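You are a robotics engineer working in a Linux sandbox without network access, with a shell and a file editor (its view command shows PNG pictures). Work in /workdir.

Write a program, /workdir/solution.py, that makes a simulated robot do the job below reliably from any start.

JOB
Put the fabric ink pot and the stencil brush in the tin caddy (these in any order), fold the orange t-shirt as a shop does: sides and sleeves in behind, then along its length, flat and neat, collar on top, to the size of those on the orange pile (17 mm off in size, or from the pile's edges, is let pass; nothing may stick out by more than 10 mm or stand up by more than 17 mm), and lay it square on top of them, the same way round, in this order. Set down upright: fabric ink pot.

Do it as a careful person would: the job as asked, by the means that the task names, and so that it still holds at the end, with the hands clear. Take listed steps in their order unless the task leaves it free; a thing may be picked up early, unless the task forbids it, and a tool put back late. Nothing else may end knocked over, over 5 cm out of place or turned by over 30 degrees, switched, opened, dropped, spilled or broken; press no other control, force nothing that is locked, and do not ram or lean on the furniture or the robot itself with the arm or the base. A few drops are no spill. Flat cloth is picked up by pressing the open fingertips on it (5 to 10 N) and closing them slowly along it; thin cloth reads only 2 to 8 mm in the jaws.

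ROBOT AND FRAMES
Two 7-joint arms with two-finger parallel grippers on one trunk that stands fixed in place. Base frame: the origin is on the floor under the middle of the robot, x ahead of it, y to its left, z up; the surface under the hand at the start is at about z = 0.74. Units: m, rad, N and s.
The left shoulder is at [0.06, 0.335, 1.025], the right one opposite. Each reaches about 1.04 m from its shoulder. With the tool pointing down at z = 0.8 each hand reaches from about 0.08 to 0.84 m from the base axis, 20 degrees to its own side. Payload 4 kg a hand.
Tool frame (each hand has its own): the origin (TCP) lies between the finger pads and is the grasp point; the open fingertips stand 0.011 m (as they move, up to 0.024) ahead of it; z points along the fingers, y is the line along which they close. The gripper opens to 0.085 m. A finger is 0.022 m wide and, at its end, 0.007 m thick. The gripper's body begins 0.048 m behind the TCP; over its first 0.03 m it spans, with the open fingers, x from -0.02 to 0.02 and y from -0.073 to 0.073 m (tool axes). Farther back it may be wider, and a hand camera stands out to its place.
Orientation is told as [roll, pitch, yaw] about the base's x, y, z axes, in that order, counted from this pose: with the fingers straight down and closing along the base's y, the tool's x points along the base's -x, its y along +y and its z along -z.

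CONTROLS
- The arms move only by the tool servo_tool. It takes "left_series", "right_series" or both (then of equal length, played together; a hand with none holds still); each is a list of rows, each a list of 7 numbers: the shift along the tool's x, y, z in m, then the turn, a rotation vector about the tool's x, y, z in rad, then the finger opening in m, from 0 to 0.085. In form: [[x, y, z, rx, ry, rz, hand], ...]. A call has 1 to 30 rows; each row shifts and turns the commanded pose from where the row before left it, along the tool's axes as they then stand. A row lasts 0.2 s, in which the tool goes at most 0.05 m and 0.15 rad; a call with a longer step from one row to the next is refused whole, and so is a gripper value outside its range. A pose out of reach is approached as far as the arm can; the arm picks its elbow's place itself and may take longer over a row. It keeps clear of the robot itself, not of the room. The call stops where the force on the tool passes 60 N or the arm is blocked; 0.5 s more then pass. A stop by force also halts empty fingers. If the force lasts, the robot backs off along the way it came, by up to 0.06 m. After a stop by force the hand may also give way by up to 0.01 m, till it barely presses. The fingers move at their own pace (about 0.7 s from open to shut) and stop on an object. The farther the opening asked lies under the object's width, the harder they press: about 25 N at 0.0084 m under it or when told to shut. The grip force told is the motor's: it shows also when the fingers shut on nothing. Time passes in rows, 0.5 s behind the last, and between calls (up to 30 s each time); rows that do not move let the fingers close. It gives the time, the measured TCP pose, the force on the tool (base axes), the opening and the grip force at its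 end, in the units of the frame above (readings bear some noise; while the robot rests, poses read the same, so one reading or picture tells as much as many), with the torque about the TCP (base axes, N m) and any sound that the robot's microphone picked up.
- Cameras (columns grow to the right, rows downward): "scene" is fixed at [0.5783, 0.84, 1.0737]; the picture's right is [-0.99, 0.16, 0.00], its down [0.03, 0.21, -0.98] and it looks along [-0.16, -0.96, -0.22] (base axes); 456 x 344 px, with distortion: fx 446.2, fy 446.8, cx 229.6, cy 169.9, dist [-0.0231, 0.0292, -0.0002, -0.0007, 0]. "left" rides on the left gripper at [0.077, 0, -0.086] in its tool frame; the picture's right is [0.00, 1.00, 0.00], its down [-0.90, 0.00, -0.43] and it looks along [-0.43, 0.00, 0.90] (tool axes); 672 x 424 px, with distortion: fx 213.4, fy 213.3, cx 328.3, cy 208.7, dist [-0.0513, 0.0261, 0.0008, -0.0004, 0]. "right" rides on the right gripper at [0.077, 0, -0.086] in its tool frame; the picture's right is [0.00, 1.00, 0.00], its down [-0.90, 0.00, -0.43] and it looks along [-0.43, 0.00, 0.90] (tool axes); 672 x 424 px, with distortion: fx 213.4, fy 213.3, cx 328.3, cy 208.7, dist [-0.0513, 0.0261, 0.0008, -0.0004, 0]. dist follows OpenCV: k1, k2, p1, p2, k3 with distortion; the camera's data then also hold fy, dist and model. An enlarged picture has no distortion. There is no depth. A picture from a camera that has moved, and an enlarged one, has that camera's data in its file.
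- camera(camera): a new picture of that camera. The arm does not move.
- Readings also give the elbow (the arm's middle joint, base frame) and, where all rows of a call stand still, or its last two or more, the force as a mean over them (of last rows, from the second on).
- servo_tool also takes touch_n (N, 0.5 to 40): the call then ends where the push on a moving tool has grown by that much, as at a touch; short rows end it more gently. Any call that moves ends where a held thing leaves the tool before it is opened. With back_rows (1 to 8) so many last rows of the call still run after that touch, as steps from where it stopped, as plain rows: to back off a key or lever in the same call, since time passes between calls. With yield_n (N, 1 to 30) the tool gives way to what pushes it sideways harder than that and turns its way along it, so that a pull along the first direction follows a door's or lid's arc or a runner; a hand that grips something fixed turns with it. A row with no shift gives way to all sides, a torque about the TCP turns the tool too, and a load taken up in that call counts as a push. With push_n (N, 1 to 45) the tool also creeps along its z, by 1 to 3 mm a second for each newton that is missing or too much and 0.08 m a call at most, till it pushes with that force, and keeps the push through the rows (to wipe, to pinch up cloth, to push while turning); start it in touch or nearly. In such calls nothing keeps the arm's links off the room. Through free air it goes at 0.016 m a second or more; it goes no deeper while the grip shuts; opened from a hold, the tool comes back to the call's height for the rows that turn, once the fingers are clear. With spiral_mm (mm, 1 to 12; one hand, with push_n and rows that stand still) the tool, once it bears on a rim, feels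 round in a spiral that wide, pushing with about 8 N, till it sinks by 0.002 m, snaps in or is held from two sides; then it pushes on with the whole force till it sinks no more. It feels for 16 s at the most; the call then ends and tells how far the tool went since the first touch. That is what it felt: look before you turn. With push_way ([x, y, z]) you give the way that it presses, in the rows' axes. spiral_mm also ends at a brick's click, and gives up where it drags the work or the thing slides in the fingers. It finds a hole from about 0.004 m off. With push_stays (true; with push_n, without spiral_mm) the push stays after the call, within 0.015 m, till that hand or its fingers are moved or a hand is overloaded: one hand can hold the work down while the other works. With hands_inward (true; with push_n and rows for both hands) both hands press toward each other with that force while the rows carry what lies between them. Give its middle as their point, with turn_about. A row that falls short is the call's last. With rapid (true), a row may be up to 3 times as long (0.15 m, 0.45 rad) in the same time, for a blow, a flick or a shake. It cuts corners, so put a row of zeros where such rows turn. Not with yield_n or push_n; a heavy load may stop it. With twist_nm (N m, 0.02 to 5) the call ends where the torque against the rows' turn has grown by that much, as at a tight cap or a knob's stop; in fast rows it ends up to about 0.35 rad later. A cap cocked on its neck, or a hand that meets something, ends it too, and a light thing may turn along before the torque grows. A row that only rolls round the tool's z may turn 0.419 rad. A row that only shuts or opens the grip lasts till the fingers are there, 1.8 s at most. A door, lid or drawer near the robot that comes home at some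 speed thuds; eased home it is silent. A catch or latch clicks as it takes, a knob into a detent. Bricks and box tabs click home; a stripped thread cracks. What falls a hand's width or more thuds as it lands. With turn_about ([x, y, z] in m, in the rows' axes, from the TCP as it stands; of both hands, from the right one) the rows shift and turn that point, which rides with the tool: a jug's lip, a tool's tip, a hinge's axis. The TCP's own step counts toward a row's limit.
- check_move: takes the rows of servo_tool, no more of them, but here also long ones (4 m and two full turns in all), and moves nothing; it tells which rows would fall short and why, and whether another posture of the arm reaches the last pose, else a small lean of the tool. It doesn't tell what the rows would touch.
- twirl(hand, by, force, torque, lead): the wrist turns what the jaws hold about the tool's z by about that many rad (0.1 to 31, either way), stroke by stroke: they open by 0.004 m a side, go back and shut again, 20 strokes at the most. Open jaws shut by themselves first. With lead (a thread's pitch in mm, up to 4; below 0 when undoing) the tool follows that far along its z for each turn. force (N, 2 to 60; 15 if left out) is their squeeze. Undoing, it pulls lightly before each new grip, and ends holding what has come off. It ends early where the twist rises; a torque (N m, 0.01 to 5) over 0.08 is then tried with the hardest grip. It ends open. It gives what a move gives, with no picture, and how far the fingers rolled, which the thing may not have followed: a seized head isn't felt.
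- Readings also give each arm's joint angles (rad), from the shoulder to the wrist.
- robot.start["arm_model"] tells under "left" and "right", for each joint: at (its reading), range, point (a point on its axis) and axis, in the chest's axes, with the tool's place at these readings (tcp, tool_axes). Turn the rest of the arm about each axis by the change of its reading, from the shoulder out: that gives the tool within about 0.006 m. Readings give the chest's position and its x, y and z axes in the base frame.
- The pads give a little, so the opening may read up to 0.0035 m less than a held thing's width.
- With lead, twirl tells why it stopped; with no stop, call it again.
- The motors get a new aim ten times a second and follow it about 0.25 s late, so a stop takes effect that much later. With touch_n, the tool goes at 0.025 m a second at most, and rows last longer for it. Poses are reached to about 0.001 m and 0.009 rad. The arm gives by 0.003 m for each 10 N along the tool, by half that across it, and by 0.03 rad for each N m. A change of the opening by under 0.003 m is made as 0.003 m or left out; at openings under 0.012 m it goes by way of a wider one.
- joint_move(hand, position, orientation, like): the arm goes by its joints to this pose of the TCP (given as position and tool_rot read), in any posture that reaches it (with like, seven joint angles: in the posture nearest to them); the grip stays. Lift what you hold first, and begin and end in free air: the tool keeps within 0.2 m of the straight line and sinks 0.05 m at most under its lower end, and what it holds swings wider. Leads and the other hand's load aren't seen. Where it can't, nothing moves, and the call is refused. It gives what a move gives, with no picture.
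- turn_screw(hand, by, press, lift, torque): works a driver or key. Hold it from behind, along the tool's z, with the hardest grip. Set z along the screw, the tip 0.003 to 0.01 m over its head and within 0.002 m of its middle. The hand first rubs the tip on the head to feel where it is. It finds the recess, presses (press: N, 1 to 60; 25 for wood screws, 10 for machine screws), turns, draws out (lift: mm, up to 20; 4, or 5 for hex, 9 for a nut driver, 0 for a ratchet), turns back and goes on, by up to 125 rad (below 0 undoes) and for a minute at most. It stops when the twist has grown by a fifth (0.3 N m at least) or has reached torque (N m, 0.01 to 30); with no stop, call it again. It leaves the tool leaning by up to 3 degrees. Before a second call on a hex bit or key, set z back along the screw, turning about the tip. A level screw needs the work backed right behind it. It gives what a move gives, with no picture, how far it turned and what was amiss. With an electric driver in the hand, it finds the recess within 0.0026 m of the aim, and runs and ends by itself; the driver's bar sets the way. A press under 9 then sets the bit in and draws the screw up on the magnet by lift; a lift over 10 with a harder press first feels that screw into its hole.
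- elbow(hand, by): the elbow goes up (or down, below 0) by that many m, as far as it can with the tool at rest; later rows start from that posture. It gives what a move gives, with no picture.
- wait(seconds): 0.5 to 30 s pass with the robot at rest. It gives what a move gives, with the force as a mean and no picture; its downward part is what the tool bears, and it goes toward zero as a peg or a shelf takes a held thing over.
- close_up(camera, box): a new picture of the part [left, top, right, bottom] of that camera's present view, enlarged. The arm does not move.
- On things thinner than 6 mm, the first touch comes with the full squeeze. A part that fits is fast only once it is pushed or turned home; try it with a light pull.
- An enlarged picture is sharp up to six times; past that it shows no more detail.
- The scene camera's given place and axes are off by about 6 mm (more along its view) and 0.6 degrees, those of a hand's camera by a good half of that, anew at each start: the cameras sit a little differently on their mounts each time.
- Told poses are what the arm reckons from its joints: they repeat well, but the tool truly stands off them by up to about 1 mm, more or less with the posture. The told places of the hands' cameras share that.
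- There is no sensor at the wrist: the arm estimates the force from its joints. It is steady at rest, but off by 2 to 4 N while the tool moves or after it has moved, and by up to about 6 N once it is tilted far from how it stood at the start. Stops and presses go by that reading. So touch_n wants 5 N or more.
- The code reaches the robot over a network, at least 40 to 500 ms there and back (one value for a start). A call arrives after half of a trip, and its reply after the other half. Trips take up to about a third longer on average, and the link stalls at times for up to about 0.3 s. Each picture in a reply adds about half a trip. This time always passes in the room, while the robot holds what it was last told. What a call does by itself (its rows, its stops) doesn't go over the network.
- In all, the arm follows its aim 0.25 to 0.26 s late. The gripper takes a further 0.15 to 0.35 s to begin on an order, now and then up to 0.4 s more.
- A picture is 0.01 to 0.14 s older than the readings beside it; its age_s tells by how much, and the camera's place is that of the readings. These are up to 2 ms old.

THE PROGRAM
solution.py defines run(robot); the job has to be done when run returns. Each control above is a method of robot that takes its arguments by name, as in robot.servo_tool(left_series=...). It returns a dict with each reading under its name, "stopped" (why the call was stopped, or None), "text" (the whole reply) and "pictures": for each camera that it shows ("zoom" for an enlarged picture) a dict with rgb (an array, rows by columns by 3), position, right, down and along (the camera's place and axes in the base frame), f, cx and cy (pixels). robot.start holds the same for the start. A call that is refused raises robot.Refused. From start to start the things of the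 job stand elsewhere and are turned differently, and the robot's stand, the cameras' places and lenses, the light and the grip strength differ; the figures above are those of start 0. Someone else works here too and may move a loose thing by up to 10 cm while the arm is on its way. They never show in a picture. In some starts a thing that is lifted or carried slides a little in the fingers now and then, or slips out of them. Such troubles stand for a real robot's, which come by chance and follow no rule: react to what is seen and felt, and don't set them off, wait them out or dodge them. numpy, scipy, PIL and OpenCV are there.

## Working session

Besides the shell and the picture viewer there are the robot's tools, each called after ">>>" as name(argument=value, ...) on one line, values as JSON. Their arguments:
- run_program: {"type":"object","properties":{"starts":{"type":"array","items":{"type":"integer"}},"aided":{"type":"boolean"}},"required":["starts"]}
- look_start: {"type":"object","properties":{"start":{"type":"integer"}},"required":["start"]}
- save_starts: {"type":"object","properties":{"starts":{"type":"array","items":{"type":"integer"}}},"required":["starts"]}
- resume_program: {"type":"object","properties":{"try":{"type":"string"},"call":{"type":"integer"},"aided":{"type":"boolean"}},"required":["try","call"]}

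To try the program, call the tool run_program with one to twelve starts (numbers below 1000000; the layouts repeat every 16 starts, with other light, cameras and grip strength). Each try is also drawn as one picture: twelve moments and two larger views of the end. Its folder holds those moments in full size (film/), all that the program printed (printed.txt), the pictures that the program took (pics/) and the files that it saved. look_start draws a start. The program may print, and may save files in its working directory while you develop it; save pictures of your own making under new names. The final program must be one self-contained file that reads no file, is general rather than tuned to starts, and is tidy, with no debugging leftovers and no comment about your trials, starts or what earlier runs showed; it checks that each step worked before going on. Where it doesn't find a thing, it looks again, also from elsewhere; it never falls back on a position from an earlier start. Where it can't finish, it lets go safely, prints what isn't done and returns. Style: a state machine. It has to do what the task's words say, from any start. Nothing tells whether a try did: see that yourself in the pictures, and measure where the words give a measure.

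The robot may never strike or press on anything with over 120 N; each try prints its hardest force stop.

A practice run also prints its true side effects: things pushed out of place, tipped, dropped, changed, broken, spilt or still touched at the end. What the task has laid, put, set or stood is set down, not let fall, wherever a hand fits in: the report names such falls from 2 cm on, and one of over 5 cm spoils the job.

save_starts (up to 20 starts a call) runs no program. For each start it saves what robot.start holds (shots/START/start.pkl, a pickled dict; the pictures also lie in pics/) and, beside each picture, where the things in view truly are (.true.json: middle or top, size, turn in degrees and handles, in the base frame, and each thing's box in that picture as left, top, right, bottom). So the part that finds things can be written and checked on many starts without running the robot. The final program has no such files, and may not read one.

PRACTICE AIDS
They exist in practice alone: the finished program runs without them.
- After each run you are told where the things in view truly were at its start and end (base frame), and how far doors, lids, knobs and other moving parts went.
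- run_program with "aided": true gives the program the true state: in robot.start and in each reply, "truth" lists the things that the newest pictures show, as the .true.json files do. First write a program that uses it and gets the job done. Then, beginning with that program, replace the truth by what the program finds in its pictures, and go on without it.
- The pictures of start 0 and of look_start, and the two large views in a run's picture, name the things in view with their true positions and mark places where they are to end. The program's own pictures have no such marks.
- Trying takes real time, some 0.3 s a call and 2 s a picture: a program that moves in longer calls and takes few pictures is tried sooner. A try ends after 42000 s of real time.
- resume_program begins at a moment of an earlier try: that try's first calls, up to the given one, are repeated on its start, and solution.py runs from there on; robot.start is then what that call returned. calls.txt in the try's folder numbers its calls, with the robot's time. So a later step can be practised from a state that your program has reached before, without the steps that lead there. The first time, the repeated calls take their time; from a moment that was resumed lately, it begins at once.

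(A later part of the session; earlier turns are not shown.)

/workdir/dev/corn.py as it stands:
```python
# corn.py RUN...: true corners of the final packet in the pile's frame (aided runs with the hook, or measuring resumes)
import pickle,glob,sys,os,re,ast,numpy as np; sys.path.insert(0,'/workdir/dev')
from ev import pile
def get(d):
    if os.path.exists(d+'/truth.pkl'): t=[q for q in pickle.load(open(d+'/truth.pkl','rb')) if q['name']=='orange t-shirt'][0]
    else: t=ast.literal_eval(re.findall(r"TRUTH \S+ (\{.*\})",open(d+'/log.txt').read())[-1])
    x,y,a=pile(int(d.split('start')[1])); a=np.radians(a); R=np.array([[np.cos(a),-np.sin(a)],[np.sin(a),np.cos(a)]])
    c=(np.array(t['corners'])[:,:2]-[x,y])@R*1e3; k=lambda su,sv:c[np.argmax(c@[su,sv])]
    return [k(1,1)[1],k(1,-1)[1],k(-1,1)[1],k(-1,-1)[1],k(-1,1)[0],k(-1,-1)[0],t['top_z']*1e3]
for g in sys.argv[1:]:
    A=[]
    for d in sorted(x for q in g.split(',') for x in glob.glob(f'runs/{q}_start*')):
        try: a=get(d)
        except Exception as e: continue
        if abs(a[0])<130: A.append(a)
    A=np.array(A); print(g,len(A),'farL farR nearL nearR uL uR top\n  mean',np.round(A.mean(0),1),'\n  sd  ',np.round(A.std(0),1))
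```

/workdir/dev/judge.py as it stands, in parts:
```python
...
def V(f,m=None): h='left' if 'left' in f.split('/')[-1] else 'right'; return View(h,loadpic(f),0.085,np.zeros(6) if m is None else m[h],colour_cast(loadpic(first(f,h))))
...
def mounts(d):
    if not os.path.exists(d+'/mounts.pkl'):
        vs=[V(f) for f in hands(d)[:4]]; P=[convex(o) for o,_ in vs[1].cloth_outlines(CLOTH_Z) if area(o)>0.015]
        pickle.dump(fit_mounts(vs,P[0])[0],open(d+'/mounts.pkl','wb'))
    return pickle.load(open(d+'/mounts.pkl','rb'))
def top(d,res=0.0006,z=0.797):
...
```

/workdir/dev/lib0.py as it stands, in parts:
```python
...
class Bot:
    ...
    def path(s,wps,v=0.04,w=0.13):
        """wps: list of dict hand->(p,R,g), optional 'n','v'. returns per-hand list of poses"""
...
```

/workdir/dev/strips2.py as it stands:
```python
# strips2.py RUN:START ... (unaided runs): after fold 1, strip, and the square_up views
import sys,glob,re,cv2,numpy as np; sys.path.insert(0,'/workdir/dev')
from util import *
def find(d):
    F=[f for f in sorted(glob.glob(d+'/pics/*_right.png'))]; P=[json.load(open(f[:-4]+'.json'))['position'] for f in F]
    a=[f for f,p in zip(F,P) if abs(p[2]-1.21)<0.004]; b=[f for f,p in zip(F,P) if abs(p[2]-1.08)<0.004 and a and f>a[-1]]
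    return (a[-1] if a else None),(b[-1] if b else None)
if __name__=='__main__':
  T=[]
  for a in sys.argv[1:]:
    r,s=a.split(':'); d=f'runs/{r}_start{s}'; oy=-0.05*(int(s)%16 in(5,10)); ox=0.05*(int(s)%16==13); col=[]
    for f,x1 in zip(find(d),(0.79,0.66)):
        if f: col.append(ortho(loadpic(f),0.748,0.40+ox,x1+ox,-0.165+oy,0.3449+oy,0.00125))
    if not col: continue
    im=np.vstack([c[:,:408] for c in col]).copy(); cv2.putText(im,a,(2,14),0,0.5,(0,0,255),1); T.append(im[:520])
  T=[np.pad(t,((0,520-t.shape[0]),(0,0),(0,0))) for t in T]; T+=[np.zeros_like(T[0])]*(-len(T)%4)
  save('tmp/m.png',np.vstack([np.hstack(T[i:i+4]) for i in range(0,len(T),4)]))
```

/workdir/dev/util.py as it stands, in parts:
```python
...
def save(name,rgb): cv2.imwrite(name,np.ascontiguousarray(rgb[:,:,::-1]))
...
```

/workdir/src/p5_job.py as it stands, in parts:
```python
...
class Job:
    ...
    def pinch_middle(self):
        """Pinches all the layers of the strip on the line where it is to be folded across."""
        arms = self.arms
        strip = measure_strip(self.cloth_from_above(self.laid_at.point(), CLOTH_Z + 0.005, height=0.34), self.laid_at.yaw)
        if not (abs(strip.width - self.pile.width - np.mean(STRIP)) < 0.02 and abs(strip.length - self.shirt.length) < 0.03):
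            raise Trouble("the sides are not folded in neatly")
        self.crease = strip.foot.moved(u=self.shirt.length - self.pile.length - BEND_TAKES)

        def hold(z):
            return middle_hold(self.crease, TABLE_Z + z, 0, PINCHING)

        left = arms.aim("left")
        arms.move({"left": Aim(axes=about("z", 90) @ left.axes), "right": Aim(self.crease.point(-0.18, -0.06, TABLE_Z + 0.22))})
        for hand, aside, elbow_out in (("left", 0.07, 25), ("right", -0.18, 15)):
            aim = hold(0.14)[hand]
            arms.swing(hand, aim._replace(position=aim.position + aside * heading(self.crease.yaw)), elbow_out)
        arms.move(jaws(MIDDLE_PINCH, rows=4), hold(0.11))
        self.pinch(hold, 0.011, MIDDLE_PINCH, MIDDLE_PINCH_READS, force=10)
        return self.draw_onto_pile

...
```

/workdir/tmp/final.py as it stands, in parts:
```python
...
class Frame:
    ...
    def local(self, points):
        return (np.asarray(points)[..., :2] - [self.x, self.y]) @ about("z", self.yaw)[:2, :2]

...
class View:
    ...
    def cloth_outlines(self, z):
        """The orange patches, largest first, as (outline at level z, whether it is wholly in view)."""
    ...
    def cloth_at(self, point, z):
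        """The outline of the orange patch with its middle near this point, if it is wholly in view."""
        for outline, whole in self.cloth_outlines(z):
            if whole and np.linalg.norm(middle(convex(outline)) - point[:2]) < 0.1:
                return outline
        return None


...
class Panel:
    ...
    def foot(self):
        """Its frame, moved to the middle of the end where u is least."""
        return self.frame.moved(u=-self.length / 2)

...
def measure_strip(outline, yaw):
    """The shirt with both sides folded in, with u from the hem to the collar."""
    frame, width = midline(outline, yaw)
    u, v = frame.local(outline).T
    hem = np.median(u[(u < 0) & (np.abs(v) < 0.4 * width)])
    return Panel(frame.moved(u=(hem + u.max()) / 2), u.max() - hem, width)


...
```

>>> run_program(starts=[736,737,738,739,740,741,742,743,744,745,746,747], aided=true)

```text
start 736: the program ran to its end; ended at 254 s after 96 calls; force stops 0; side effects: none; picture: runs/065_start736/film.png
truly, at the start (base frame, m): fabric ink pot middle [0.51, -0.214, 0.766], turned -98.0 degrees; tin caddy top [0.735, -0.365, 0.743], turned -90.0 degrees; stencil brush middle [0.545, 0.254, 0.787], turned -113.0 degrees; orange t-shirt middle [0.646, -0.005, 0.742], its own corners (two of the hem, then the upper outer ends) [[0.415, 0.161, 0.742], [0.415, -0.172, 0.742], [0.761, -0.258, 0.743], [0.761, 0.247, 0.743]], the middle of its top edge [0.849, -0.005, 0.742], 100% lying open; folded orange t-shirt middle [0.536, -0.36, 0.771], turned -89.0 degrees; folded orange t-shirt middle [0.535, -0.368, 0.75], turned -91.0 degrees; tin caddy middle [0.735, -0.365, 0.755], turned -90.0 degrees
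truly, at the end (base frame, m): fabric ink pot middle [0.755, -0.397, 0.77], turned 172.0 degrees; tin caddy top [0.735, -0.365, 0.743], turned -90.0 degrees; stencil brush middle [0.759, -0.328, 0.791], turned -168.0 degrees; orange t-shirt middle [0.524, -0.361, 0.798], its own corners (two of the hem, then the upper outer ends) [[0.595, -0.321, 0.784], [0.601, -0.395, 0.786], [0.581, -0.308, 0.805], [0.566, -0.383, 0.789]], the middle of its top edge [0.646, -0.351, 0.792], 27% lying open; folded orange t-shirt middle [0.536, -0.36, 0.771], turned -89.0 degrees; folded orange t-shirt middle [0.535, -0.368, 0.75], turned -91.0 degrees; tin caddy middle [0.735, -0.365, 0.755], turned -90.0 degrees; checked napkin middle [0.607, 0.469, 0.76], its own corners [[0.706, 0.527, 0.741], [0.653, 0.406, 0.741], [0.652, 0.416, 0.756], [0.493, 0.545, 0.741]], 28% lying open
The job is done.

start 737: the program ran to its end; ended at 304 s after 121 calls; force stops 0; side effects: none; picture: runs/065_start737/film.png
truly, at the start (base frame, m): fabric ink pot middle [0.573, -0.209, 0.766], turned -89.0 degrees; tin caddy top [0.735, -0.365, 0.743], turned -90.0 degrees; stencil brush middle [0.595, 0.273, 0.787], turned -57.0 degrees; orange t-shirt middle [0.646, -0.005, 0.742], its own corners (two of the hem, then the upper outer ends) [[0.415, 0.161, 0.742], [0.415, -0.172, 0.742], [0.761, -0.258, 0.743], [0.761, 0.247, 0.743]], the middle of its top edge [0.849, -0.005, 0.742], 100% lying open; folded orange t-shirt middle [0.536, -0.36, 0.771], turned -89.0 degrees; folded orange t-shirt middle [0.535, -0.368, 0.75], turned -91.0 degrees; tin caddy middle [0.735, -0.365, 0.755], turned -90.0 degrees
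truly, at the end (base frame, m): fabric ink pot middle [0.752, -0.398, 0.77], turned 180.0 degrees; tin caddy top [0.735, -0.365, 0.743], turned -90.0 degrees; stencil brush middle [0.758, -0.327, 0.791], turned 139.0 degrees; orange t-shirt middle [0.525, -0.36, 0.796], its own corners (two of the hem, then the upper outer ends) [[0.613, -0.298, 0.792], [0.593, -0.387, 0.79], [0.591, -0.312, 0.805], [0.587, -0.39, 0.796]], the middle of its top edge [0.64, -0.361, 0.783], 29% lying open; folded orange t-shirt middle [0.536, -0.36, 0.771], turned -89.0 degrees; folded orange t-shirt middle [0.535, -0.368, 0.75], turned -91.0 degrees; tin caddy middle [0.735, -0.365, 0.755], turned -90.0 degrees
The job is done.

start 738: the program ran to its end; ended at 262 s after 96 calls; force stops 0; side effects: none; picture: runs/065_start738/film.png
truly, at the start (base frame, m): fabric ink pot middle [0.564, -0.206, 0.766], turned -87.0 degrees; tin caddy top [0.735, -0.365, 0.743], turned -90.0 degrees; stencil brush middle [0.5, 0.181, 0.787], turned -96.0 degrees; orange t-shirt middle [0.646, -0.005, 0.742], its own corners (two of the hem, then the upper outer ends) [[0.415, 0.161, 0.742], [0.415, -0.172, 0.742], [0.761, -0.258, 0.743], [0.761, 0.247, 0.743]], the middle of its top edge [0.849, -0.005, 0.742], 100% lying open; folded orange t-shirt middle [0.536, -0.36, 0.771], turned -89.0 degrees; folded orange t-shirt middle [0.535, -0.368, 0.75], turned -91.0 degrees; tin caddy middle [0.735, -0.365, 0.755], turned -90.0 degrees; checked napkin middle [0.607, 0.469, 0.76], its own corners [[0.706, 0.527, 0.741], [0.653, 0.406, 0.741], [0.652, 0.416, 0.756], [0.493, 0.545, 0.741]], 28% lying open
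truly, at the end (base frame, m): fabric ink pot middle [0.755, -0.396, 0.77], turned -178.0 degrees; tin caddy top [0.735, -0.365, 0.743], turned -90.0 degrees; stencil brush middle [0.757, -0.328, 0.791], turned -146.0 degrees; orange t-shirt middle [0.525, -0.361, 0.797], its own corners (two of the hem, then the upper outer ends) [[0.6, -0.306, 0.786], [0.6, -0.406, 0.786], [0.587, -0.312, 0.799], [0.578, -0.409, 0.798]], the middle of its top edge [0.643, -0.36, 0.783], 29% lying open; folded orange t-shirt middle [0.536, -0.36, 0.771], turned -89.0 degrees; folded orange t-shirt middle [0.535, -0.368, 0.75], turned -91.0 degrees; tin caddy middle [0.735, -0.365, 0.755], turned -90.0 degrees
The job is done.

start 739: the program ran to its end; ended at 315 s after 113 calls; force stops 0; side effects: none; picture: runs/065_start739/film.png
truly, at the start (base frame, m): fabric ink pot middle [0.559, -0.208, 0.766], turned -77.0 degrees; tin caddy top [0.735, -0.365, 0.743], turned -90.0 degrees; stencil brush middle [0.562, 0.296, 0.752], turned 133.0 degrees; orange t-shirt middle [0.646, -0.005, 0.742], its own corners (two of the hem, then the upper outer ends) [[0.415, 0.161, 0.742], [0.415, -0.172, 0.742], [0.761, -0.258, 0.743], [0.761, 0.247, 0.743]], the middle of its top edge [0.849, -0.005, 0.742], 100% lying open; folded orange t-shirt middle [0.536, -0.36, 0.771], turned -89.0 degrees; folded orange t-shirt middle [0.535, -0.368, 0.75], turned -91.0 degrees; tin caddy middle [0.735, -0.365, 0.755], turned -90.0 degrees
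truly, at the end (base frame, m): fabric ink pot middle [0.76, -0.404, 0.77], turned -168.0 degrees; tin caddy top [0.735, -0.365, 0.743], turned -90.0 degrees; stencil brush middle [0.734, -0.333, 0.756], turned -51.0 degrees; orange t-shirt middle [0.526, -0.359, 0.795], its own corners (two of the hem, then the upper outer ends) [[0.616, -0.305, 0.786], [0.6, -0.393, 0.795], [0.587, -0.311, 0.803], [0.584, -0.4, 0.791]], the middle of its top edge [0.643, -0.363, 0.783], 28% lying open; folded orange t-shirt middle [0.536, -0.36, 0.771], turned -89.0 degrees; folded orange t-shirt middle [0.535, -0.368, 0.75], turned -91.0 degrees; tin caddy middle [0.735, -0.365, 0.755], turned -90.0 degrees
The job is done.

start 740: the program ran to its end; ended at 255 s after 96 calls; force stops 0; side effects: none; picture: runs/065_start740/film.png
truly, at the start (base frame, m): fabric ink pot middle [0.506, -0.214, 0.766], turned -80.0 degrees; tin caddy top [0.735, -0.365, 0.743], turned -90.0 degrees; stencil brush middle [0.465, 0.197, 0.787], turned -119.0 degrees; orange t-shirt middle [0.646, -0.005, 0.742], its own corners (two of the hem, then the upper outer ends) [[0.415, 0.162, 0.742], [0.415, -0.171, 0.742], [0.761, -0.257, 0.743], [0.761, 0.247, 0.743]], the middle of its top edge [0.849, -0.005, 0.742], 100% lying open; folded orange t-shirt middle [0.536, -0.36, 0.771], turned -89.0 degrees; folded orange t-shirt middle [0.535, -0.368, 0.75], turned -91.0 degrees; tin caddy middle [0.735, -0.365, 0.755], turned -90.0 degrees
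truly, at the end (base frame, m): fabric ink pot middle [0.753, -0.398, 0.77], turned -172.0 degrees; tin caddy top [0.735, -0.365, 0.743], turned -90.0 degrees; stencil brush middle [0.757, -0.325, 0.791], turned -172.0 degrees; orange t-shirt middle [0.525, -0.365, 0.797], its own corners (two of the hem, then the upper outer ends) [[0.62, -0.32, 0.786], [0.604, -0.423, 0.784], [0.594, -0.319, 0.805], [0.564, -0.413, 0.802]], the middle of its top edge [0.639, -0.367, 0.783], 27% lying open; folded orange t-shirt middle [0.536, -0.36, 0.771], turned -89.0 degrees; folded orange t-shirt middle [0.535, -0.368, 0.75], turned -91.0 degrees; tin caddy middle [0.735, -0.365, 0.755], turned -90.0 degrees
The job is done.

start 741: the program ran to its end; ended at 260 s after 96 calls; force stops 0; side effects: none; picture: runs/065_start741/film.png
truly, at the start (base frame, m): fabric ink pot middle [0.499, -0.257, 0.766], turned -91.0 degrees; tin caddy top [0.735, -0.415, 0.743], turned -90.0 degrees; stencil brush middle [0.542, 0.18, 0.787], turned -120.0 degrees; orange t-shirt middle [0.646, -0.055, 0.742], its own corners (two of the hem, then the upper outer ends) [[0.415, 0.112, 0.742], [0.415, -0.221, 0.742], [0.761, -0.307, 0.743], [0.761, 0.197, 0.743]], the middle of its top edge [0.849, -0.055, 0.742], 100% lying open; folded orange t-shirt middle [0.536, -0.41, 0.771], turned -89.0 degrees; folded orange t-shirt middle [0.535, -0.418, 0.75], turned -91.0 degrees; tin caddy middle [0.735, -0.415, 0.755], turned -90.0 degrees
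truly, at the end (base frame, m): fabric ink pot middle [0.756, -0.449, 0.77], turned 177.0 degrees; tin caddy top [0.735, -0.415, 0.743], turned -90.0 degrees; stencil brush middle [0.759, -0.379, 0.791], turned -168.0 degrees; orange t-shirt middle [0.527, -0.408, 0.795], its own corners (two of the hem, then the upper outer ends) [[0.594, -0.346, 0.785], [0.612, -0.474, 0.785], [0.59, -0.369, 0.801], [0.583, -0.442, 0.794]], the middle of its top edge [0.646, -0.407, 0.783], 30% lying open; folded orange t-shirt middle [0.536, -0.41, 0.771], turned -89.0 degrees; folded orange t-shirt middle [0.535, -0.418, 0.75], turned -91.0 degrees; tin caddy middle [0.735, -0.415, 0.755], turned -90.0 degrees
The job is done.

start 742: the program ran to its end; ended at 278 s after 96 calls; force stops 0; side effects: none; picture: runs/065_start742/film.png
truly, at the start (base frame, m): fabric ink pot middle [0.48, -0.206, 0.766], turned -82.0 degrees; tin caddy top [0.735, -0.365, 0.743], turned -90.0 degrees; stencil brush middle [0.587, 0.257, 0.787], turned -116.0 degrees; orange t-shirt middle [0.646, -0.005, 0.742], its own corners (two of the hem, then the upper outer ends) [[0.415, 0.161, 0.742], [0.415, -0.172, 0.742], [0.761, -0.258, 0.743], [0.761, 0.247, 0.743]], the middle of its top edge [0.849, -0.005, 0.742], 100% lying open; folded orange t-shirt middle [0.536, -0.36, 0.771], turned -89.0 degrees; folded orange t-shirt middle [0.535, -0.368, 0.75], turned -91.0 degrees; tin caddy middle [0.735, -0.365, 0.755], turned -90.0 degrees; checked napkin middle [0.607, 0.469, 0.76], its own corners [[0.706, 0.527, 0.741], [0.653, 0.406, 0.741], [0.652, 0.416, 0.756], [0.493, 0.545, 0.741]], 28% lying open
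truly, at the end (base frame, m): fabric ink pot middle [0.753, -0.398, 0.77], turned -174.0 degrees; tin caddy top [0.735, -0.365, 0.743], turned -90.0 degrees; stencil brush middle [0.759, -0.326, 0.791], turned -165.0 degrees; orange t-shirt middle [0.523, -0.359, 0.796], its own corners (two of the hem, then the upper outer ends) [[0.604, -0.315, 0.786], [0.602, -0.4, 0.794], [0.589, -0.311, 0.803], [0.581, -0.404, 0.797]], the middle of its top edge [0.638, -0.357, 0.783], 28% lying open; folded orange t-shirt middle [0.536, -0.36, 0.771], turned -89.0 degrees; folded orange t-shirt middle [0.535, -0.368, 0.75], turned -91.0 degrees; tin caddy middle [0.735, -0.365, 0.755], turned -90.0 degrees
The job is done.

start 743: the program ran to its end; ended at 276 s after 105 calls; force stops 0; side effects: none; picture: runs/065_start743/film.png
truly, at the start (base frame, m): fabric ink pot middle [0.48, -0.207, 0.766], turned -101.0 degrees; tin caddy top [0.735, -0.365, 0.743], turned -90.0 degrees; stencil brush middle [0.573, 0.186, 0.787], turned -126.0 degrees; orange t-shirt middle [0.646, -0.005, 0.742], its own corners (two of the hem, then the upper outer ends) [[0.415, 0.162, 0.742], [0.415, -0.171, 0.742], [0.761, -0.257, 0.743], [0.761, 0.247, 0.743]], the middle of its top edge [0.849, -0.005, 0.742], 100% lying open; folded orange t-shirt middle [0.536, -0.36, 0.771], turned -89.0 degrees; folded orange t-shirt middle [0.535, -0.368, 0.75], turned -91.0 degrees; tin caddy middle [0.735, -0.365, 0.755], turned -90.0 degrees
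truly, at the end (base frame, m): fabric ink pot middle [0.758, -0.398, 0.77], turned 169.0 degrees; tin caddy top [0.735, -0.365, 0.743], turned -90.0 degrees; stencil brush middle [0.759, -0.328, 0.791], turned -171.0 degrees; orange t-shirt middle [0.525, -0.359, 0.795], its own corners (two of the hem, then the upper outer ends) [[0.619, -0.321, 0.791], [0.612, -0.417, 0.783], [0.591, -0.303, 0.804], [0.577, -0.395, 0.79]], the middle of its top edge [0.643, -0.355, 0.783], 28% lying open; folded orange t-shirt middle [0.536, -0.36, 0.771], turned -89.0 degrees; folded orange t-shirt middle [0.535, -0.368, 0.75], turned -91.0 degrees; tin caddy middle [0.735, -0.365, 0.755], turned -90.0 degrees
The job is done.

start 744: the program ran to its end; ended at 298 s after 114 calls; force stops 0; side effects: none; picture: runs/065_start744/film.png
truly, at the start (base frame, m): fabric ink pot middle [0.526, -0.217, 0.766], turned -81.0 degrees; tin caddy top [0.735, -0.365, 0.743], turned -90.0 degrees; stencil brush middle [0.608, 0.306, 0.752], turned 137.0 degrees; orange t-shirt middle [0.646, -0.005, 0.742], its own corners (two of the hem, then the upper outer ends) [[0.415, 0.161, 0.742], [0.415, -0.172, 0.742], [0.761, -0.258, 0.743], [0.761, 0.247, 0.743]], the middle of its top edge [0.849, -0.005, 0.742], 100% lying open; folded orange t-shirt middle [0.53, -0.359, 0.771], turned -90.0 degrees; folded orange t-shirt middle [0.528, -0.368, 0.75], turned -93.0 degrees; tin caddy middle [0.735, -0.365, 0.755], turned -90.0 degrees; checked napkin middle [0.607, 0.469, 0.76], its own corners [[0.706, 0.527, 0.741], [0.653, 0.406, 0.741], [0.652, 0.416, 0.756], [0.493, 0.545, 0.741]], 28% lying open
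truly, at the end (base frame, m): fabric ink pot middle [0.761, -0.402, 0.77], turned -169.0 degrees; tin caddy top [0.735, -0.365, 0.743], turned -90.0 degrees; stencil brush middle [0.736, -0.331, 0.756], turned 128.0 degrees; orange t-shirt middle [0.519, -0.36, 0.795], its own corners (two of the hem, then the upper outer ends) [[0.612, -0.28, 0.789], [0.609, -0.406, 0.785], [0.586, -0.323, 0.801], [0.554, -0.412, 0.801]], the middle of its top edge [0.634, -0.361, 0.783], 30% lying open; folded orange t-shirt middle [0.53, -0.359, 0.771], turned -90.0 degrees; folded orange t-shirt middle [0.528, -0.368, 0.75], turned -93.0 degrees; tin caddy middle [0.735, -0.365, 0.755], turned -90.0 degrees; checked napkin middle [0.607, 0.469, 0.76], its own corners [[0.706, 0.527, 0.741], [0.653, 0.406, 0.741], [0.652, 0.416, 0.756], [0.493, 0.545, 0.741]], 28% lying open
inspect: the t-shirt is not folded to the pile's width
Not done: fold the t-shirt; lay it square on the pile.

start 745: the program ran to its end; ended at 299 s after 114 calls; force stops 0; side effects: none; picture: runs/065_start745/film.png
truly, at the start (base frame, m): fabric ink pot middle [0.559, -0.206, 0.766], turned -86.0 degrees; tin caddy top [0.735, -0.365, 0.743], turned -90.0 degrees; stencil brush middle [0.61, 0.287, 0.752], turned -83.0 degrees; orange t-shirt middle [0.646, -0.005, 0.742], its own corners (two of the hem, then the upper outer ends) [[0.415, 0.162, 0.742], [0.415, -0.171, 0.742], [0.761, -0.257, 0.743], [0.761, 0.247, 0.743]], the middle of its top edge [0.849, -0.005, 0.742], 100% lying open; folded orange t-shirt middle [0.536, -0.36, 0.771], turned -89.0 degrees; folded orange t-shirt middle [0.535, -0.368, 0.75], turned -91.0 degrees; checked napkin middle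 [0.607, 0.469, 0.76], its own corners [[0.706, 0.527, 0.741], [0.652, 0.406, 0.741], [0.652, 0.416, 0.756], [0.493, 0.545, 0.741]], 28% lying open; tin caddy middle [0.735, -0.365, 0.755], turned -90.0 degrees
truly, at the end (base frame, m): fabric ink pot middle [0.755, -0.402, 0.77], turned 179.0 degrees; tin caddy top [0.735, -0.365, 0.743], turned -90.0 degrees; stencil brush middle [0.735, -0.331, 0.756], turned -52.0 degrees; orange t-shirt middle [0.524, -0.362, 0.797], its own corners (two of the hem, then the upper outer ends) [[0.619, -0.319, 0.786], [0.602, -0.413, 0.785], [0.589, -0.314, 0.8], [0.568, -0.415, 0.804]], the middle of its top edge [0.64, -0.36, 0.783], 27% lying open; folded orange t-shirt middle [0.536, -0.36, 0.771], turned -89.0 degrees; folded orange t-shirt middle [0.535, -0.368, 0.75], turned -91.0 degrees; tin caddy middle [0.735, -0.365, 0.755], turned -90.0 degrees; checked napkin middle [0.607, 0.469, 0.76], its own corners [[0.706, 0.527, 0.741], [0.652, 0.406, 0.741], [0.652, 0.416, 0.756], [0.493, 0.545, 0.741]], 28% lying open
The job is done.

start 746: the program ran to its end; ended at 250 s after 96 calls; force stops 0; side effects: none; picture: runs/065_start746/film.png
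truly, at the start (base frame, m): fabric ink pot middle [0.493, -0.27, 0.766], turned -91.0 degrees; tin caddy top [0.735, -0.415, 0.743], turned -90.0 degrees; stencil brush middle [0.478, 0.168, 0.787], turned -58.0 degrees; orange t-shirt middle [0.646, -0.055, 0.742], its own corners (two of the hem, then the upper outer ends) [[0.415, 0.111, 0.742], [0.415, -0.222, 0.742], [0.761, -0.308, 0.743], [0.761, 0.197, 0.743]], the middle of its top edge [0.849, -0.055, 0.742], 100% lying open; folded orange t-shirt middle [0.536, -0.41, 0.771], turned -89.0 degrees; folded orange t-shirt middle [0.535, -0.418, 0.75], turned -91.0 degrees; tin caddy middle [0.735, -0.415, 0.755], turned -90.0 degrees
truly, at the end (base frame, m): fabric ink pot middle [0.756, -0.447, 0.77], turned 177.0 degrees; tin caddy top [0.735, -0.415, 0.743], turned -90.0 degrees; stencil brush middle [0.758, -0.375, 0.791], turned -107.0 degrees; orange t-shirt middle [0.523, -0.414, 0.797], its own corners (two of the hem, then the upper outer ends) [[0.608, -0.366, 0.786], [0.616, -0.494, 0.791], [0.581, -0.361, 0.807], [0.58, -0.456, 0.794]], the middle of its top edge [0.639, -0.415, 0.785], 27% lying open; folded orange t-shirt middle [0.536, -0.41, 0.771], turned -89.0 degrees; folded orange t-shirt middle [0.535, -0.418, 0.75], turned -91.0 degrees; tin caddy middle [0.735, -0.415, 0.755], turned -90.0 degrees
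The job is done.

start 747: the program ran to its end; ended at 268 s after 99 calls; force stops 0; side effects: none; picture: runs/065_start747/film.png
truly, at the start (base frame, m): fabric ink pot middle [0.54, -0.206, 0.766], turned -71.0 degrees; tin caddy top [0.735, -0.365, 0.743], turned -90.0 degrees; stencil brush middle [0.565, 0.238, 0.787], turned -105.0 degrees; orange t-shirt middle [0.646, -0.005, 0.742], its own corners (two of the hem, then the upper outer ends) [[0.415, 0.162, 0.742], [0.415, -0.171, 0.742], [0.761, -0.257, 0.743], [0.761, 0.247, 0.743]], the middle of its top edge [0.849, -0.005, 0.742], 100% lying open; folded orange t-shirt middle [0.536, -0.36, 0.771], turned -89.0 degrees; folded orange t-shirt middle [0.535, -0.368, 0.75], turned -91.0 degrees; tin caddy middle [0.735, -0.365, 0.755], turned -90.0 degrees
truly, at the end (base frame, m): fabric ink pot middle [0.753, -0.398, 0.77], turned -167.0 degrees; tin caddy top [0.735, -0.365, 0.743], turned -90.0 degrees; stencil brush middle [0.759, -0.328, 0.791], turned -153.0 degrees; orange t-shirt middle [0.516, -0.359, 0.795], its own corners (two of the hem, then the upper outer ends) [[0.601, -0.315, 0.786], [0.613, -0.408, 0.786], [0.563, -0.299, 0.81], [0.563, -0.406, 0.798]], the middle of its top edge [0.63, -0.354, 0.783], 28% lying open; folded orange t-shirt middle [0.536, -0.36, 0.771], turned -89.0 degrees; folded orange t-shirt middle [0.535, -0.368, 0.75], turned -91.0 degrees; tin caddy middle [0.735, -0.365, 0.755], turned -90.0 degrees
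The job is done.
```

```bash
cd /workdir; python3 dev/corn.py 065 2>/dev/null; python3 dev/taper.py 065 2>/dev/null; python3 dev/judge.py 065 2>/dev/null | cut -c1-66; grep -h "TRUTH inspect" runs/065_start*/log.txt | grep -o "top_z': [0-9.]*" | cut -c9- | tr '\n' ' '
```

```text
065 12 farL farR nearL nearR uL uR top
  mean [  90.9  -94.6   81.1  -82.6 -110.6 -110.7  819.2] 
  sd   [8.3 5.8 4.  4.6 4.5 3.8 3. ]
065 11  nearL nearR nearW  medL  medR  medW  maxL  minR  boxW  prot
  mean  [ 78.1 -84.  162.1  87.5 -92.8 180.3  94.4 -98.1 192.5   7.7]
  sd    [4.8 2.2 5.3 4.4 2.7 4.4 6.3 3.8 6.8 2.5]
  prot  [ 5  7  8  7  7 13  8 10  3  7  6] medW [171 188 182 180 181 184 181 182 177 175 180]
065_start736       outline L  -8 R  -3 far  +6 near  -1 size 178x2
065_start737       outline L  +7 R  +6 far  +3 near  -0 size 202x2
065_start738       outline L  +1 R  +4 far  +4 near  -2 size 195x2
065_start739       outline L  +0 R  +4 far  +2 near  -3 size 193x2
065_start740       outline L  -8 R +11 far  +1 near  -0 size 192x2
065_start741       outline L  +9 R  +5 far  +8 near  -4 size 203x2
065_start742       outline L  +5 R  +0 far  +1 near  +0 size 194x2
065_start743       outline L  +6 R  +3 far  +5 near  -3 size 198x2
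065_start744       outline L  +7 R  +9 far  +3 near  -2 size 205x2
065_start745       outline L  -7 R  +3 far  +3 near  -1 size 185x2
065_start746       outline L  -8 R  +9 far  +1 near  +3 size 190x2
065_start747       outline L  +4 R  -1 far  -4 near  +7 size 192x2
0.827 0.821 0.819 0.815 0.818 0.819 0.82 0.815 0.818 0.818 0.82 0.82 
```

View /workdir/tmp/m.png

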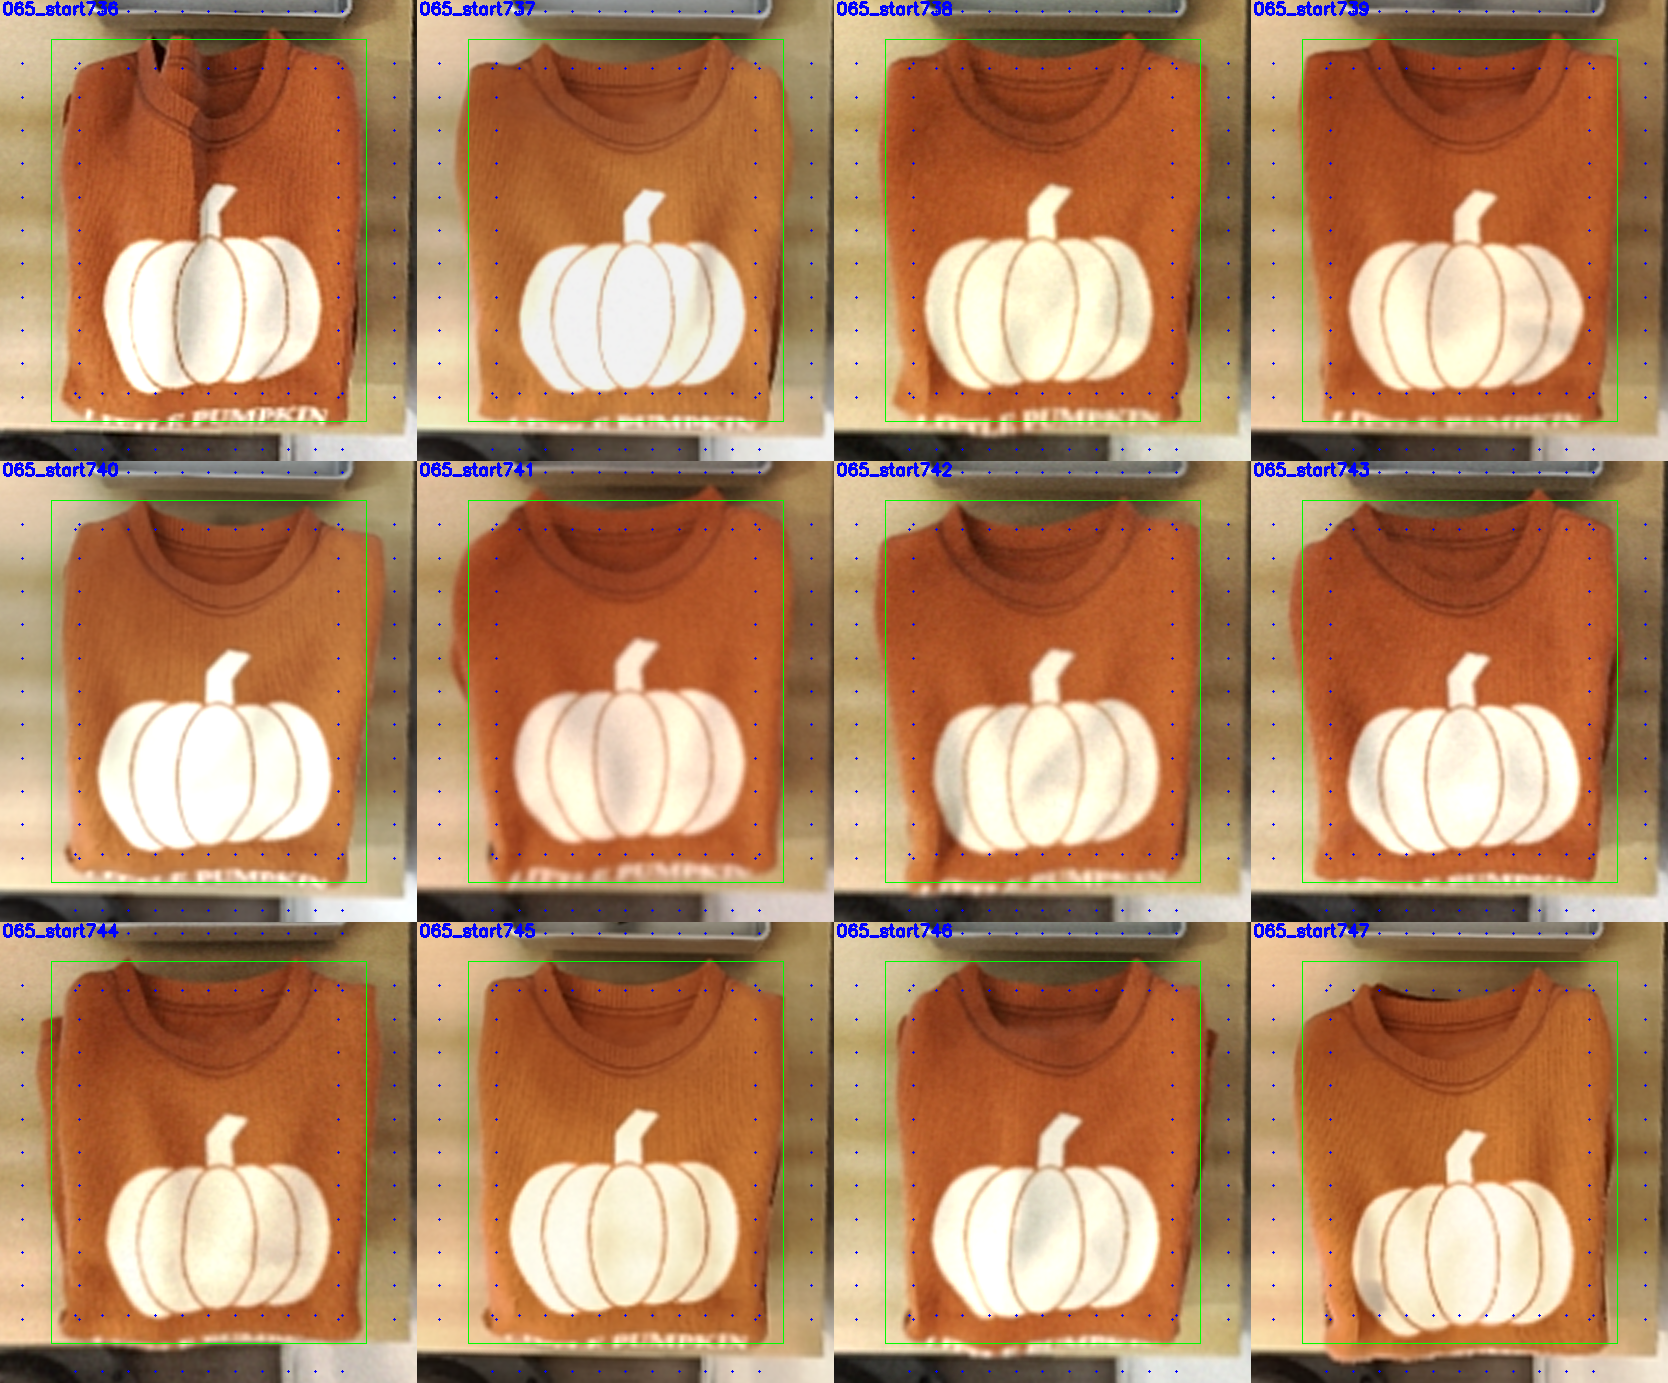

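```bash
cd /workdir; python3 dev/strips2.py 065:736 065:744 065:746 065:741 065:747 065:739 065:743 065:737 2>/dev/null; for s in $(seq 736 747); do echo $s $(grep -h "PINCH\|measure_strip" runs/065_start$s/log.txt | sed 's/PINCH pinch_//; s/= measure_strip//; s/top.*//' | tr -s ' \n' ' '); done
```

```text
736 first_side 0.0048 0.004 second_side 0.0076 0.008 (0.5198,0.1007,94.2) 0.4351x0.1752 middle 0.008 0.0076
737 first_side 0.0041 0.0036 second_side 0.0041 0.0077 (0.5191,0.1104,91.2) 0.4355x0.1729 middle 0.0083 0.0083
738 first_side 0.0044 0.006 second_side 0.0071 0.0068 (0.5176,0.1012,93.1) 0.4319x0.1717 middle 0.0065 0.0071
739 first_side 0.006 0.0036 second_side 0.0064 0.0072 (0.5175,0.1027,93.3) 0.4332x0.1706 middle 0.0085 0.0072
740 first_side 0.0036 0.006 second_side 0.0048 0.0055 (0.5185,0.1036,91.6) 0.4308x0.1692 middle 0.0072 0.0067
741 first_side 0.0059 0.0065 second_side 0.0077 0.0068 (0.5290,0.0474,93.2) 0.4338x0.1749 middle 0.0087 0.0077
742 first_side 0.0035 0.0044 second_side 0.0035 0.0077 (0.5229,0.1022,91.9) 0.4349x0.1710 middle 0.0068 0.0068
743 first_side 0.0039 0.0036 second_side 0.0039 0.0039 (0.5252,0.1053,95.4) 0.4295x0.1631 middle 0.0081 0.0067
744 first_side 0.0041 0.0079 second_side 0.0065 0.0072 (0.5194,0.1015,92.5) 0.4337x0.1822 middle 0.0077 0.0079
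745 first_side 0.0039 0.0039 second_side 0.0037 0.0064 (0.5166,0.1074,92.0) 0.4336x0.1717 middle 0.0064 0.0069
746 first_side 0.0072 0.006 second_side 0.0065 0.0077 (0.5230,0.0555,94.2) 0.4387x0.1690 middle 0.0072 0.0084
747 first_side 0.0036 0.0036 second_side 0.0036 0.0036 (0.5208,0.1072,94.0) 0.4343x0.1721 middle 0.0075 0.0085
```

View /workdir/tmp/m.png

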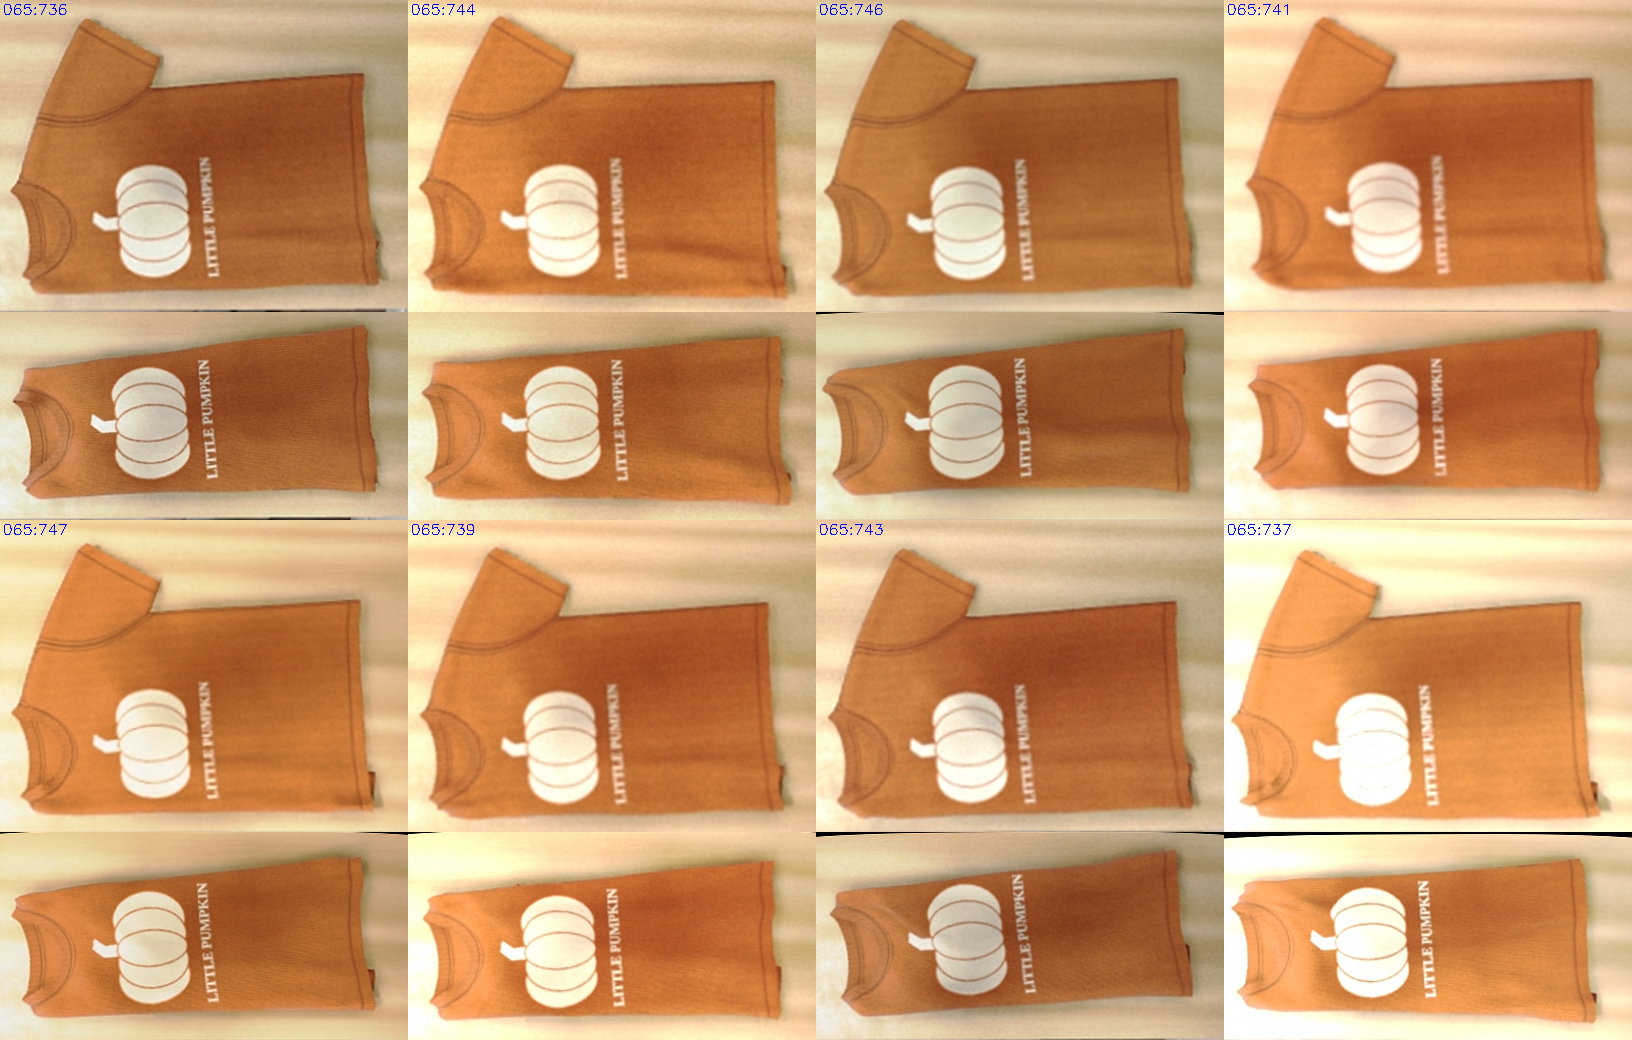

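```bash
cd /workdir && cat > dev/hemw.py <<'E'
# hemw.py RUN...: strip widths (hem, crease, collar) against the pinch readings and the final packet
import sys,re,ast,json; sys.path.insert(0,'/workdir/dev')
from judge import *
from strips2 import find
def widths(d):
    f=find(d)[1]; v=V(f,mounts(d)); s=int(d.split('start')[1]); c=np.array(json.load(open(f[:-4]+'.json'))['position'])
    o=v.cloth_at(np.array([c[0]-0.0,c[1],0]),0.75)
    if o is None: o=max((x for x,_ in v.cloth_outlines(0.75)),key=area)
    st=measure_strip(o,92); p=st.foot.local(o)*1e3; m=np.zeros((500,300),np.uint8); cv2.fillPoly(m,[np.round(p[:,::-1]+[150,20]).astype(np.int32)],1)
    w=lambda a,b:np.median([np.ptp(np.where(m[20+u])[0]) for u in range(a,b)])
    return w(15,40),w(160,180),w(370,395)
if __name__=='__main__':
  R=[]
  for run in sys.argv[1:]:
    for d in sorted(glob.glob(f'runs/{run}_start*')):
        try:
            W=widths(d); L=open(d+'/log.txt').read() if os.path.exists(d+'/log.txt') else ''
            P=[float(x)*1e3 for m in re.findall(r'PINCH \S+ (\S+) (\S+)',L) for x in m] or [np.nan]*6
            t=re.findall(r"TRUTH inspect (\{.*\})",L); tz=ast.literal_eval(t[0])['top_z']*1e3 if t else np.nan
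            o=top(d)[1]; R.append([int(run),int(d[-3:]),*W,*P[:6],tz,np.ptp(o[:,1])]); assert len(R[-1])==13
        except Exception as e:
            if R and len(R[-1])!=13: R.pop()
            print(d,'skip',type(e).__name__)
  np.save('tmp/hemw.npy',np.array(R,float))
E
timeout 560 python3 dev/hemw.py 043 044 045 046 047 054 065 2>/dev/null; python3 - <<'E'
import numpy as np; np.set_printoptions(precision=2,suppress=True,linewidth=170)
A=np.load('tmp/hemw.npy'); nom=np.select([np.isin(A[:,0],(47,54)),A[:,0]==65],[1,10],8)
for r in np.unique(A[:,0]): B=A[A[:,0]==r]; print(int(r),len(B),'hem/mid/collar',B[:,2:5].mean(0),B[:,2:5].std(0),'W',B[:,12].mean().round(),B[:,12].std().round(1))
ok=~np.isnan(A[:,5]); B=A[ok]; X=np.c_[np.ones(len(B)),B[:,5:9]-5]
for name,y in (('hem',B[:,2]-nom[ok]),('mid',B[:,3]-nom[ok]*.6),('collar',B[:,4])):
    c=np.linalg.lstsq(X,y,rcond=None)[0]; print(name,'sd %.1f -> %.1f'%(y.std(),(y-X@c).std()),'[1, 1stL(collar),1stR(hem),2ndL,2ndR]',c)
X=np.c_[np.ones(len(A)),A[:,2:5]-A[:,2:5].mean(0)]; y=A[:,12]; c=np.linalg.lstsq(X,y,rcond=None)[0]; print('W on hem,mid,collar',c,y.std(),(y-X@c).std())
print(np.corrcoef(B[:,2:].T)[-2].round(2),'corr top_z with hem mid collar p1..p6 top W')
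for s in (627,642,711,712,714,726,733,734,736,741,744,746): print(A[A[:,1]==s][:,1:].round(1))
E
```

```text
runs/043_start625 skip AttributeError
runs/045_start662 skip TypeError
runs/046_start709 skip AttributeError
43 11 hem/mid/collar [189.55 173.73 158.27] [5.43 4.77 4.  ] W 191.0 3.8
44 12 hem/mid/collar [191.   174.75 154.  ] [5.23 2.92 5.49] W 195.0 7.2
45 11 hem/mid/collar [188.27 172.86 153.73] [5.34 3.98 2.83] W 194.0 4.2
46 11 hem/mid/collar [190.18 173.55 155.91] [6.59 5.23 4.68] W 193.0 5.1
47 12 hem/mid/collar [182.83 167.42 155.83] [5.96 4.01 3.1 ] W 192.0 5.5
54 12 hem/mid/collar [179.58 167.33 153.83] [4.66 2.89 2.91] W 189.0 7.3
65 12 hem/mid/collar [193.   174.79 154.67] [6.23 4.59 4.01] W 194.0 7.3
hem sd 5.7 -> 5.3 [1, 1stL(collar),1stR(hem),2ndL,2ndR] [180.96  -0.7    0.45   0.76   0.82]
mid sd 4.2 -> 3.8 [1, 1stL(collar),1stR(hem),2ndL,2ndR] [169.29   0.47   0.81   0.46  -0.21]
collar sd 4.6 -> 4.2 [1, 1stL(collar),1stR(hem),2ndL,2ndR] [156.34   0.96   0.81  -0.3   -1.01]
W on hem,mid,collar [192.59  -0.18   0.61  -0.07] 6.273203298479071 5.930034249326047
[ 0.24  0.2  -0.1  -0.16 -0.02  0.24  0.02 -0.02  0.01  1.   -0.12] corr top_z with hem mid collar p1..p6 top W
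[[627.  194.  181.  161.    3.3   5.6   6.3   3.3   6.9   8.3 823.  195. ]]
[[642.  189.  170.  150.    4.1   4.1   7.1   6.9   7.1   8.4 822.  207.2]]
[[711.  194.  174.  161.    nan   nan   nan   nan   nan   nan   nan 189.4]]
[[712.  177.  165.  155.    nan   nan   nan   nan   nan   nan   nan 198.2]]
[[714. 197. 172. 153.  nan  nan  nan  nan  nan  nan  nan 201.]]
[[726.  178.  168.  154.    nan   nan   nan   nan   nan   nan   nan 200.7]]
[[733.  186.  170.  158.    nan   nan   nan   nan   nan   nan   nan 188.8]]
[[734.  179.  167.  153.    nan   nan   nan   nan   nan   nan   nan 172.8]]
[[736.  197.  180.  155.    4.8   4.    7.6   8.    8.    7.6 827.  178.2]]
[[741.  197.  179.  155.    5.9   6.5   7.7   6.8   8.7   7.7 819.  203.1]]
[[744.  202.  184.  165.    4.1   7.9   6.5   7.2   7.7   7.9 818.  205.3]]
[[746.  192.  172.  152.    7.2   6.    6.5   7.7   7.2   8.4 820.  189.7]]
```

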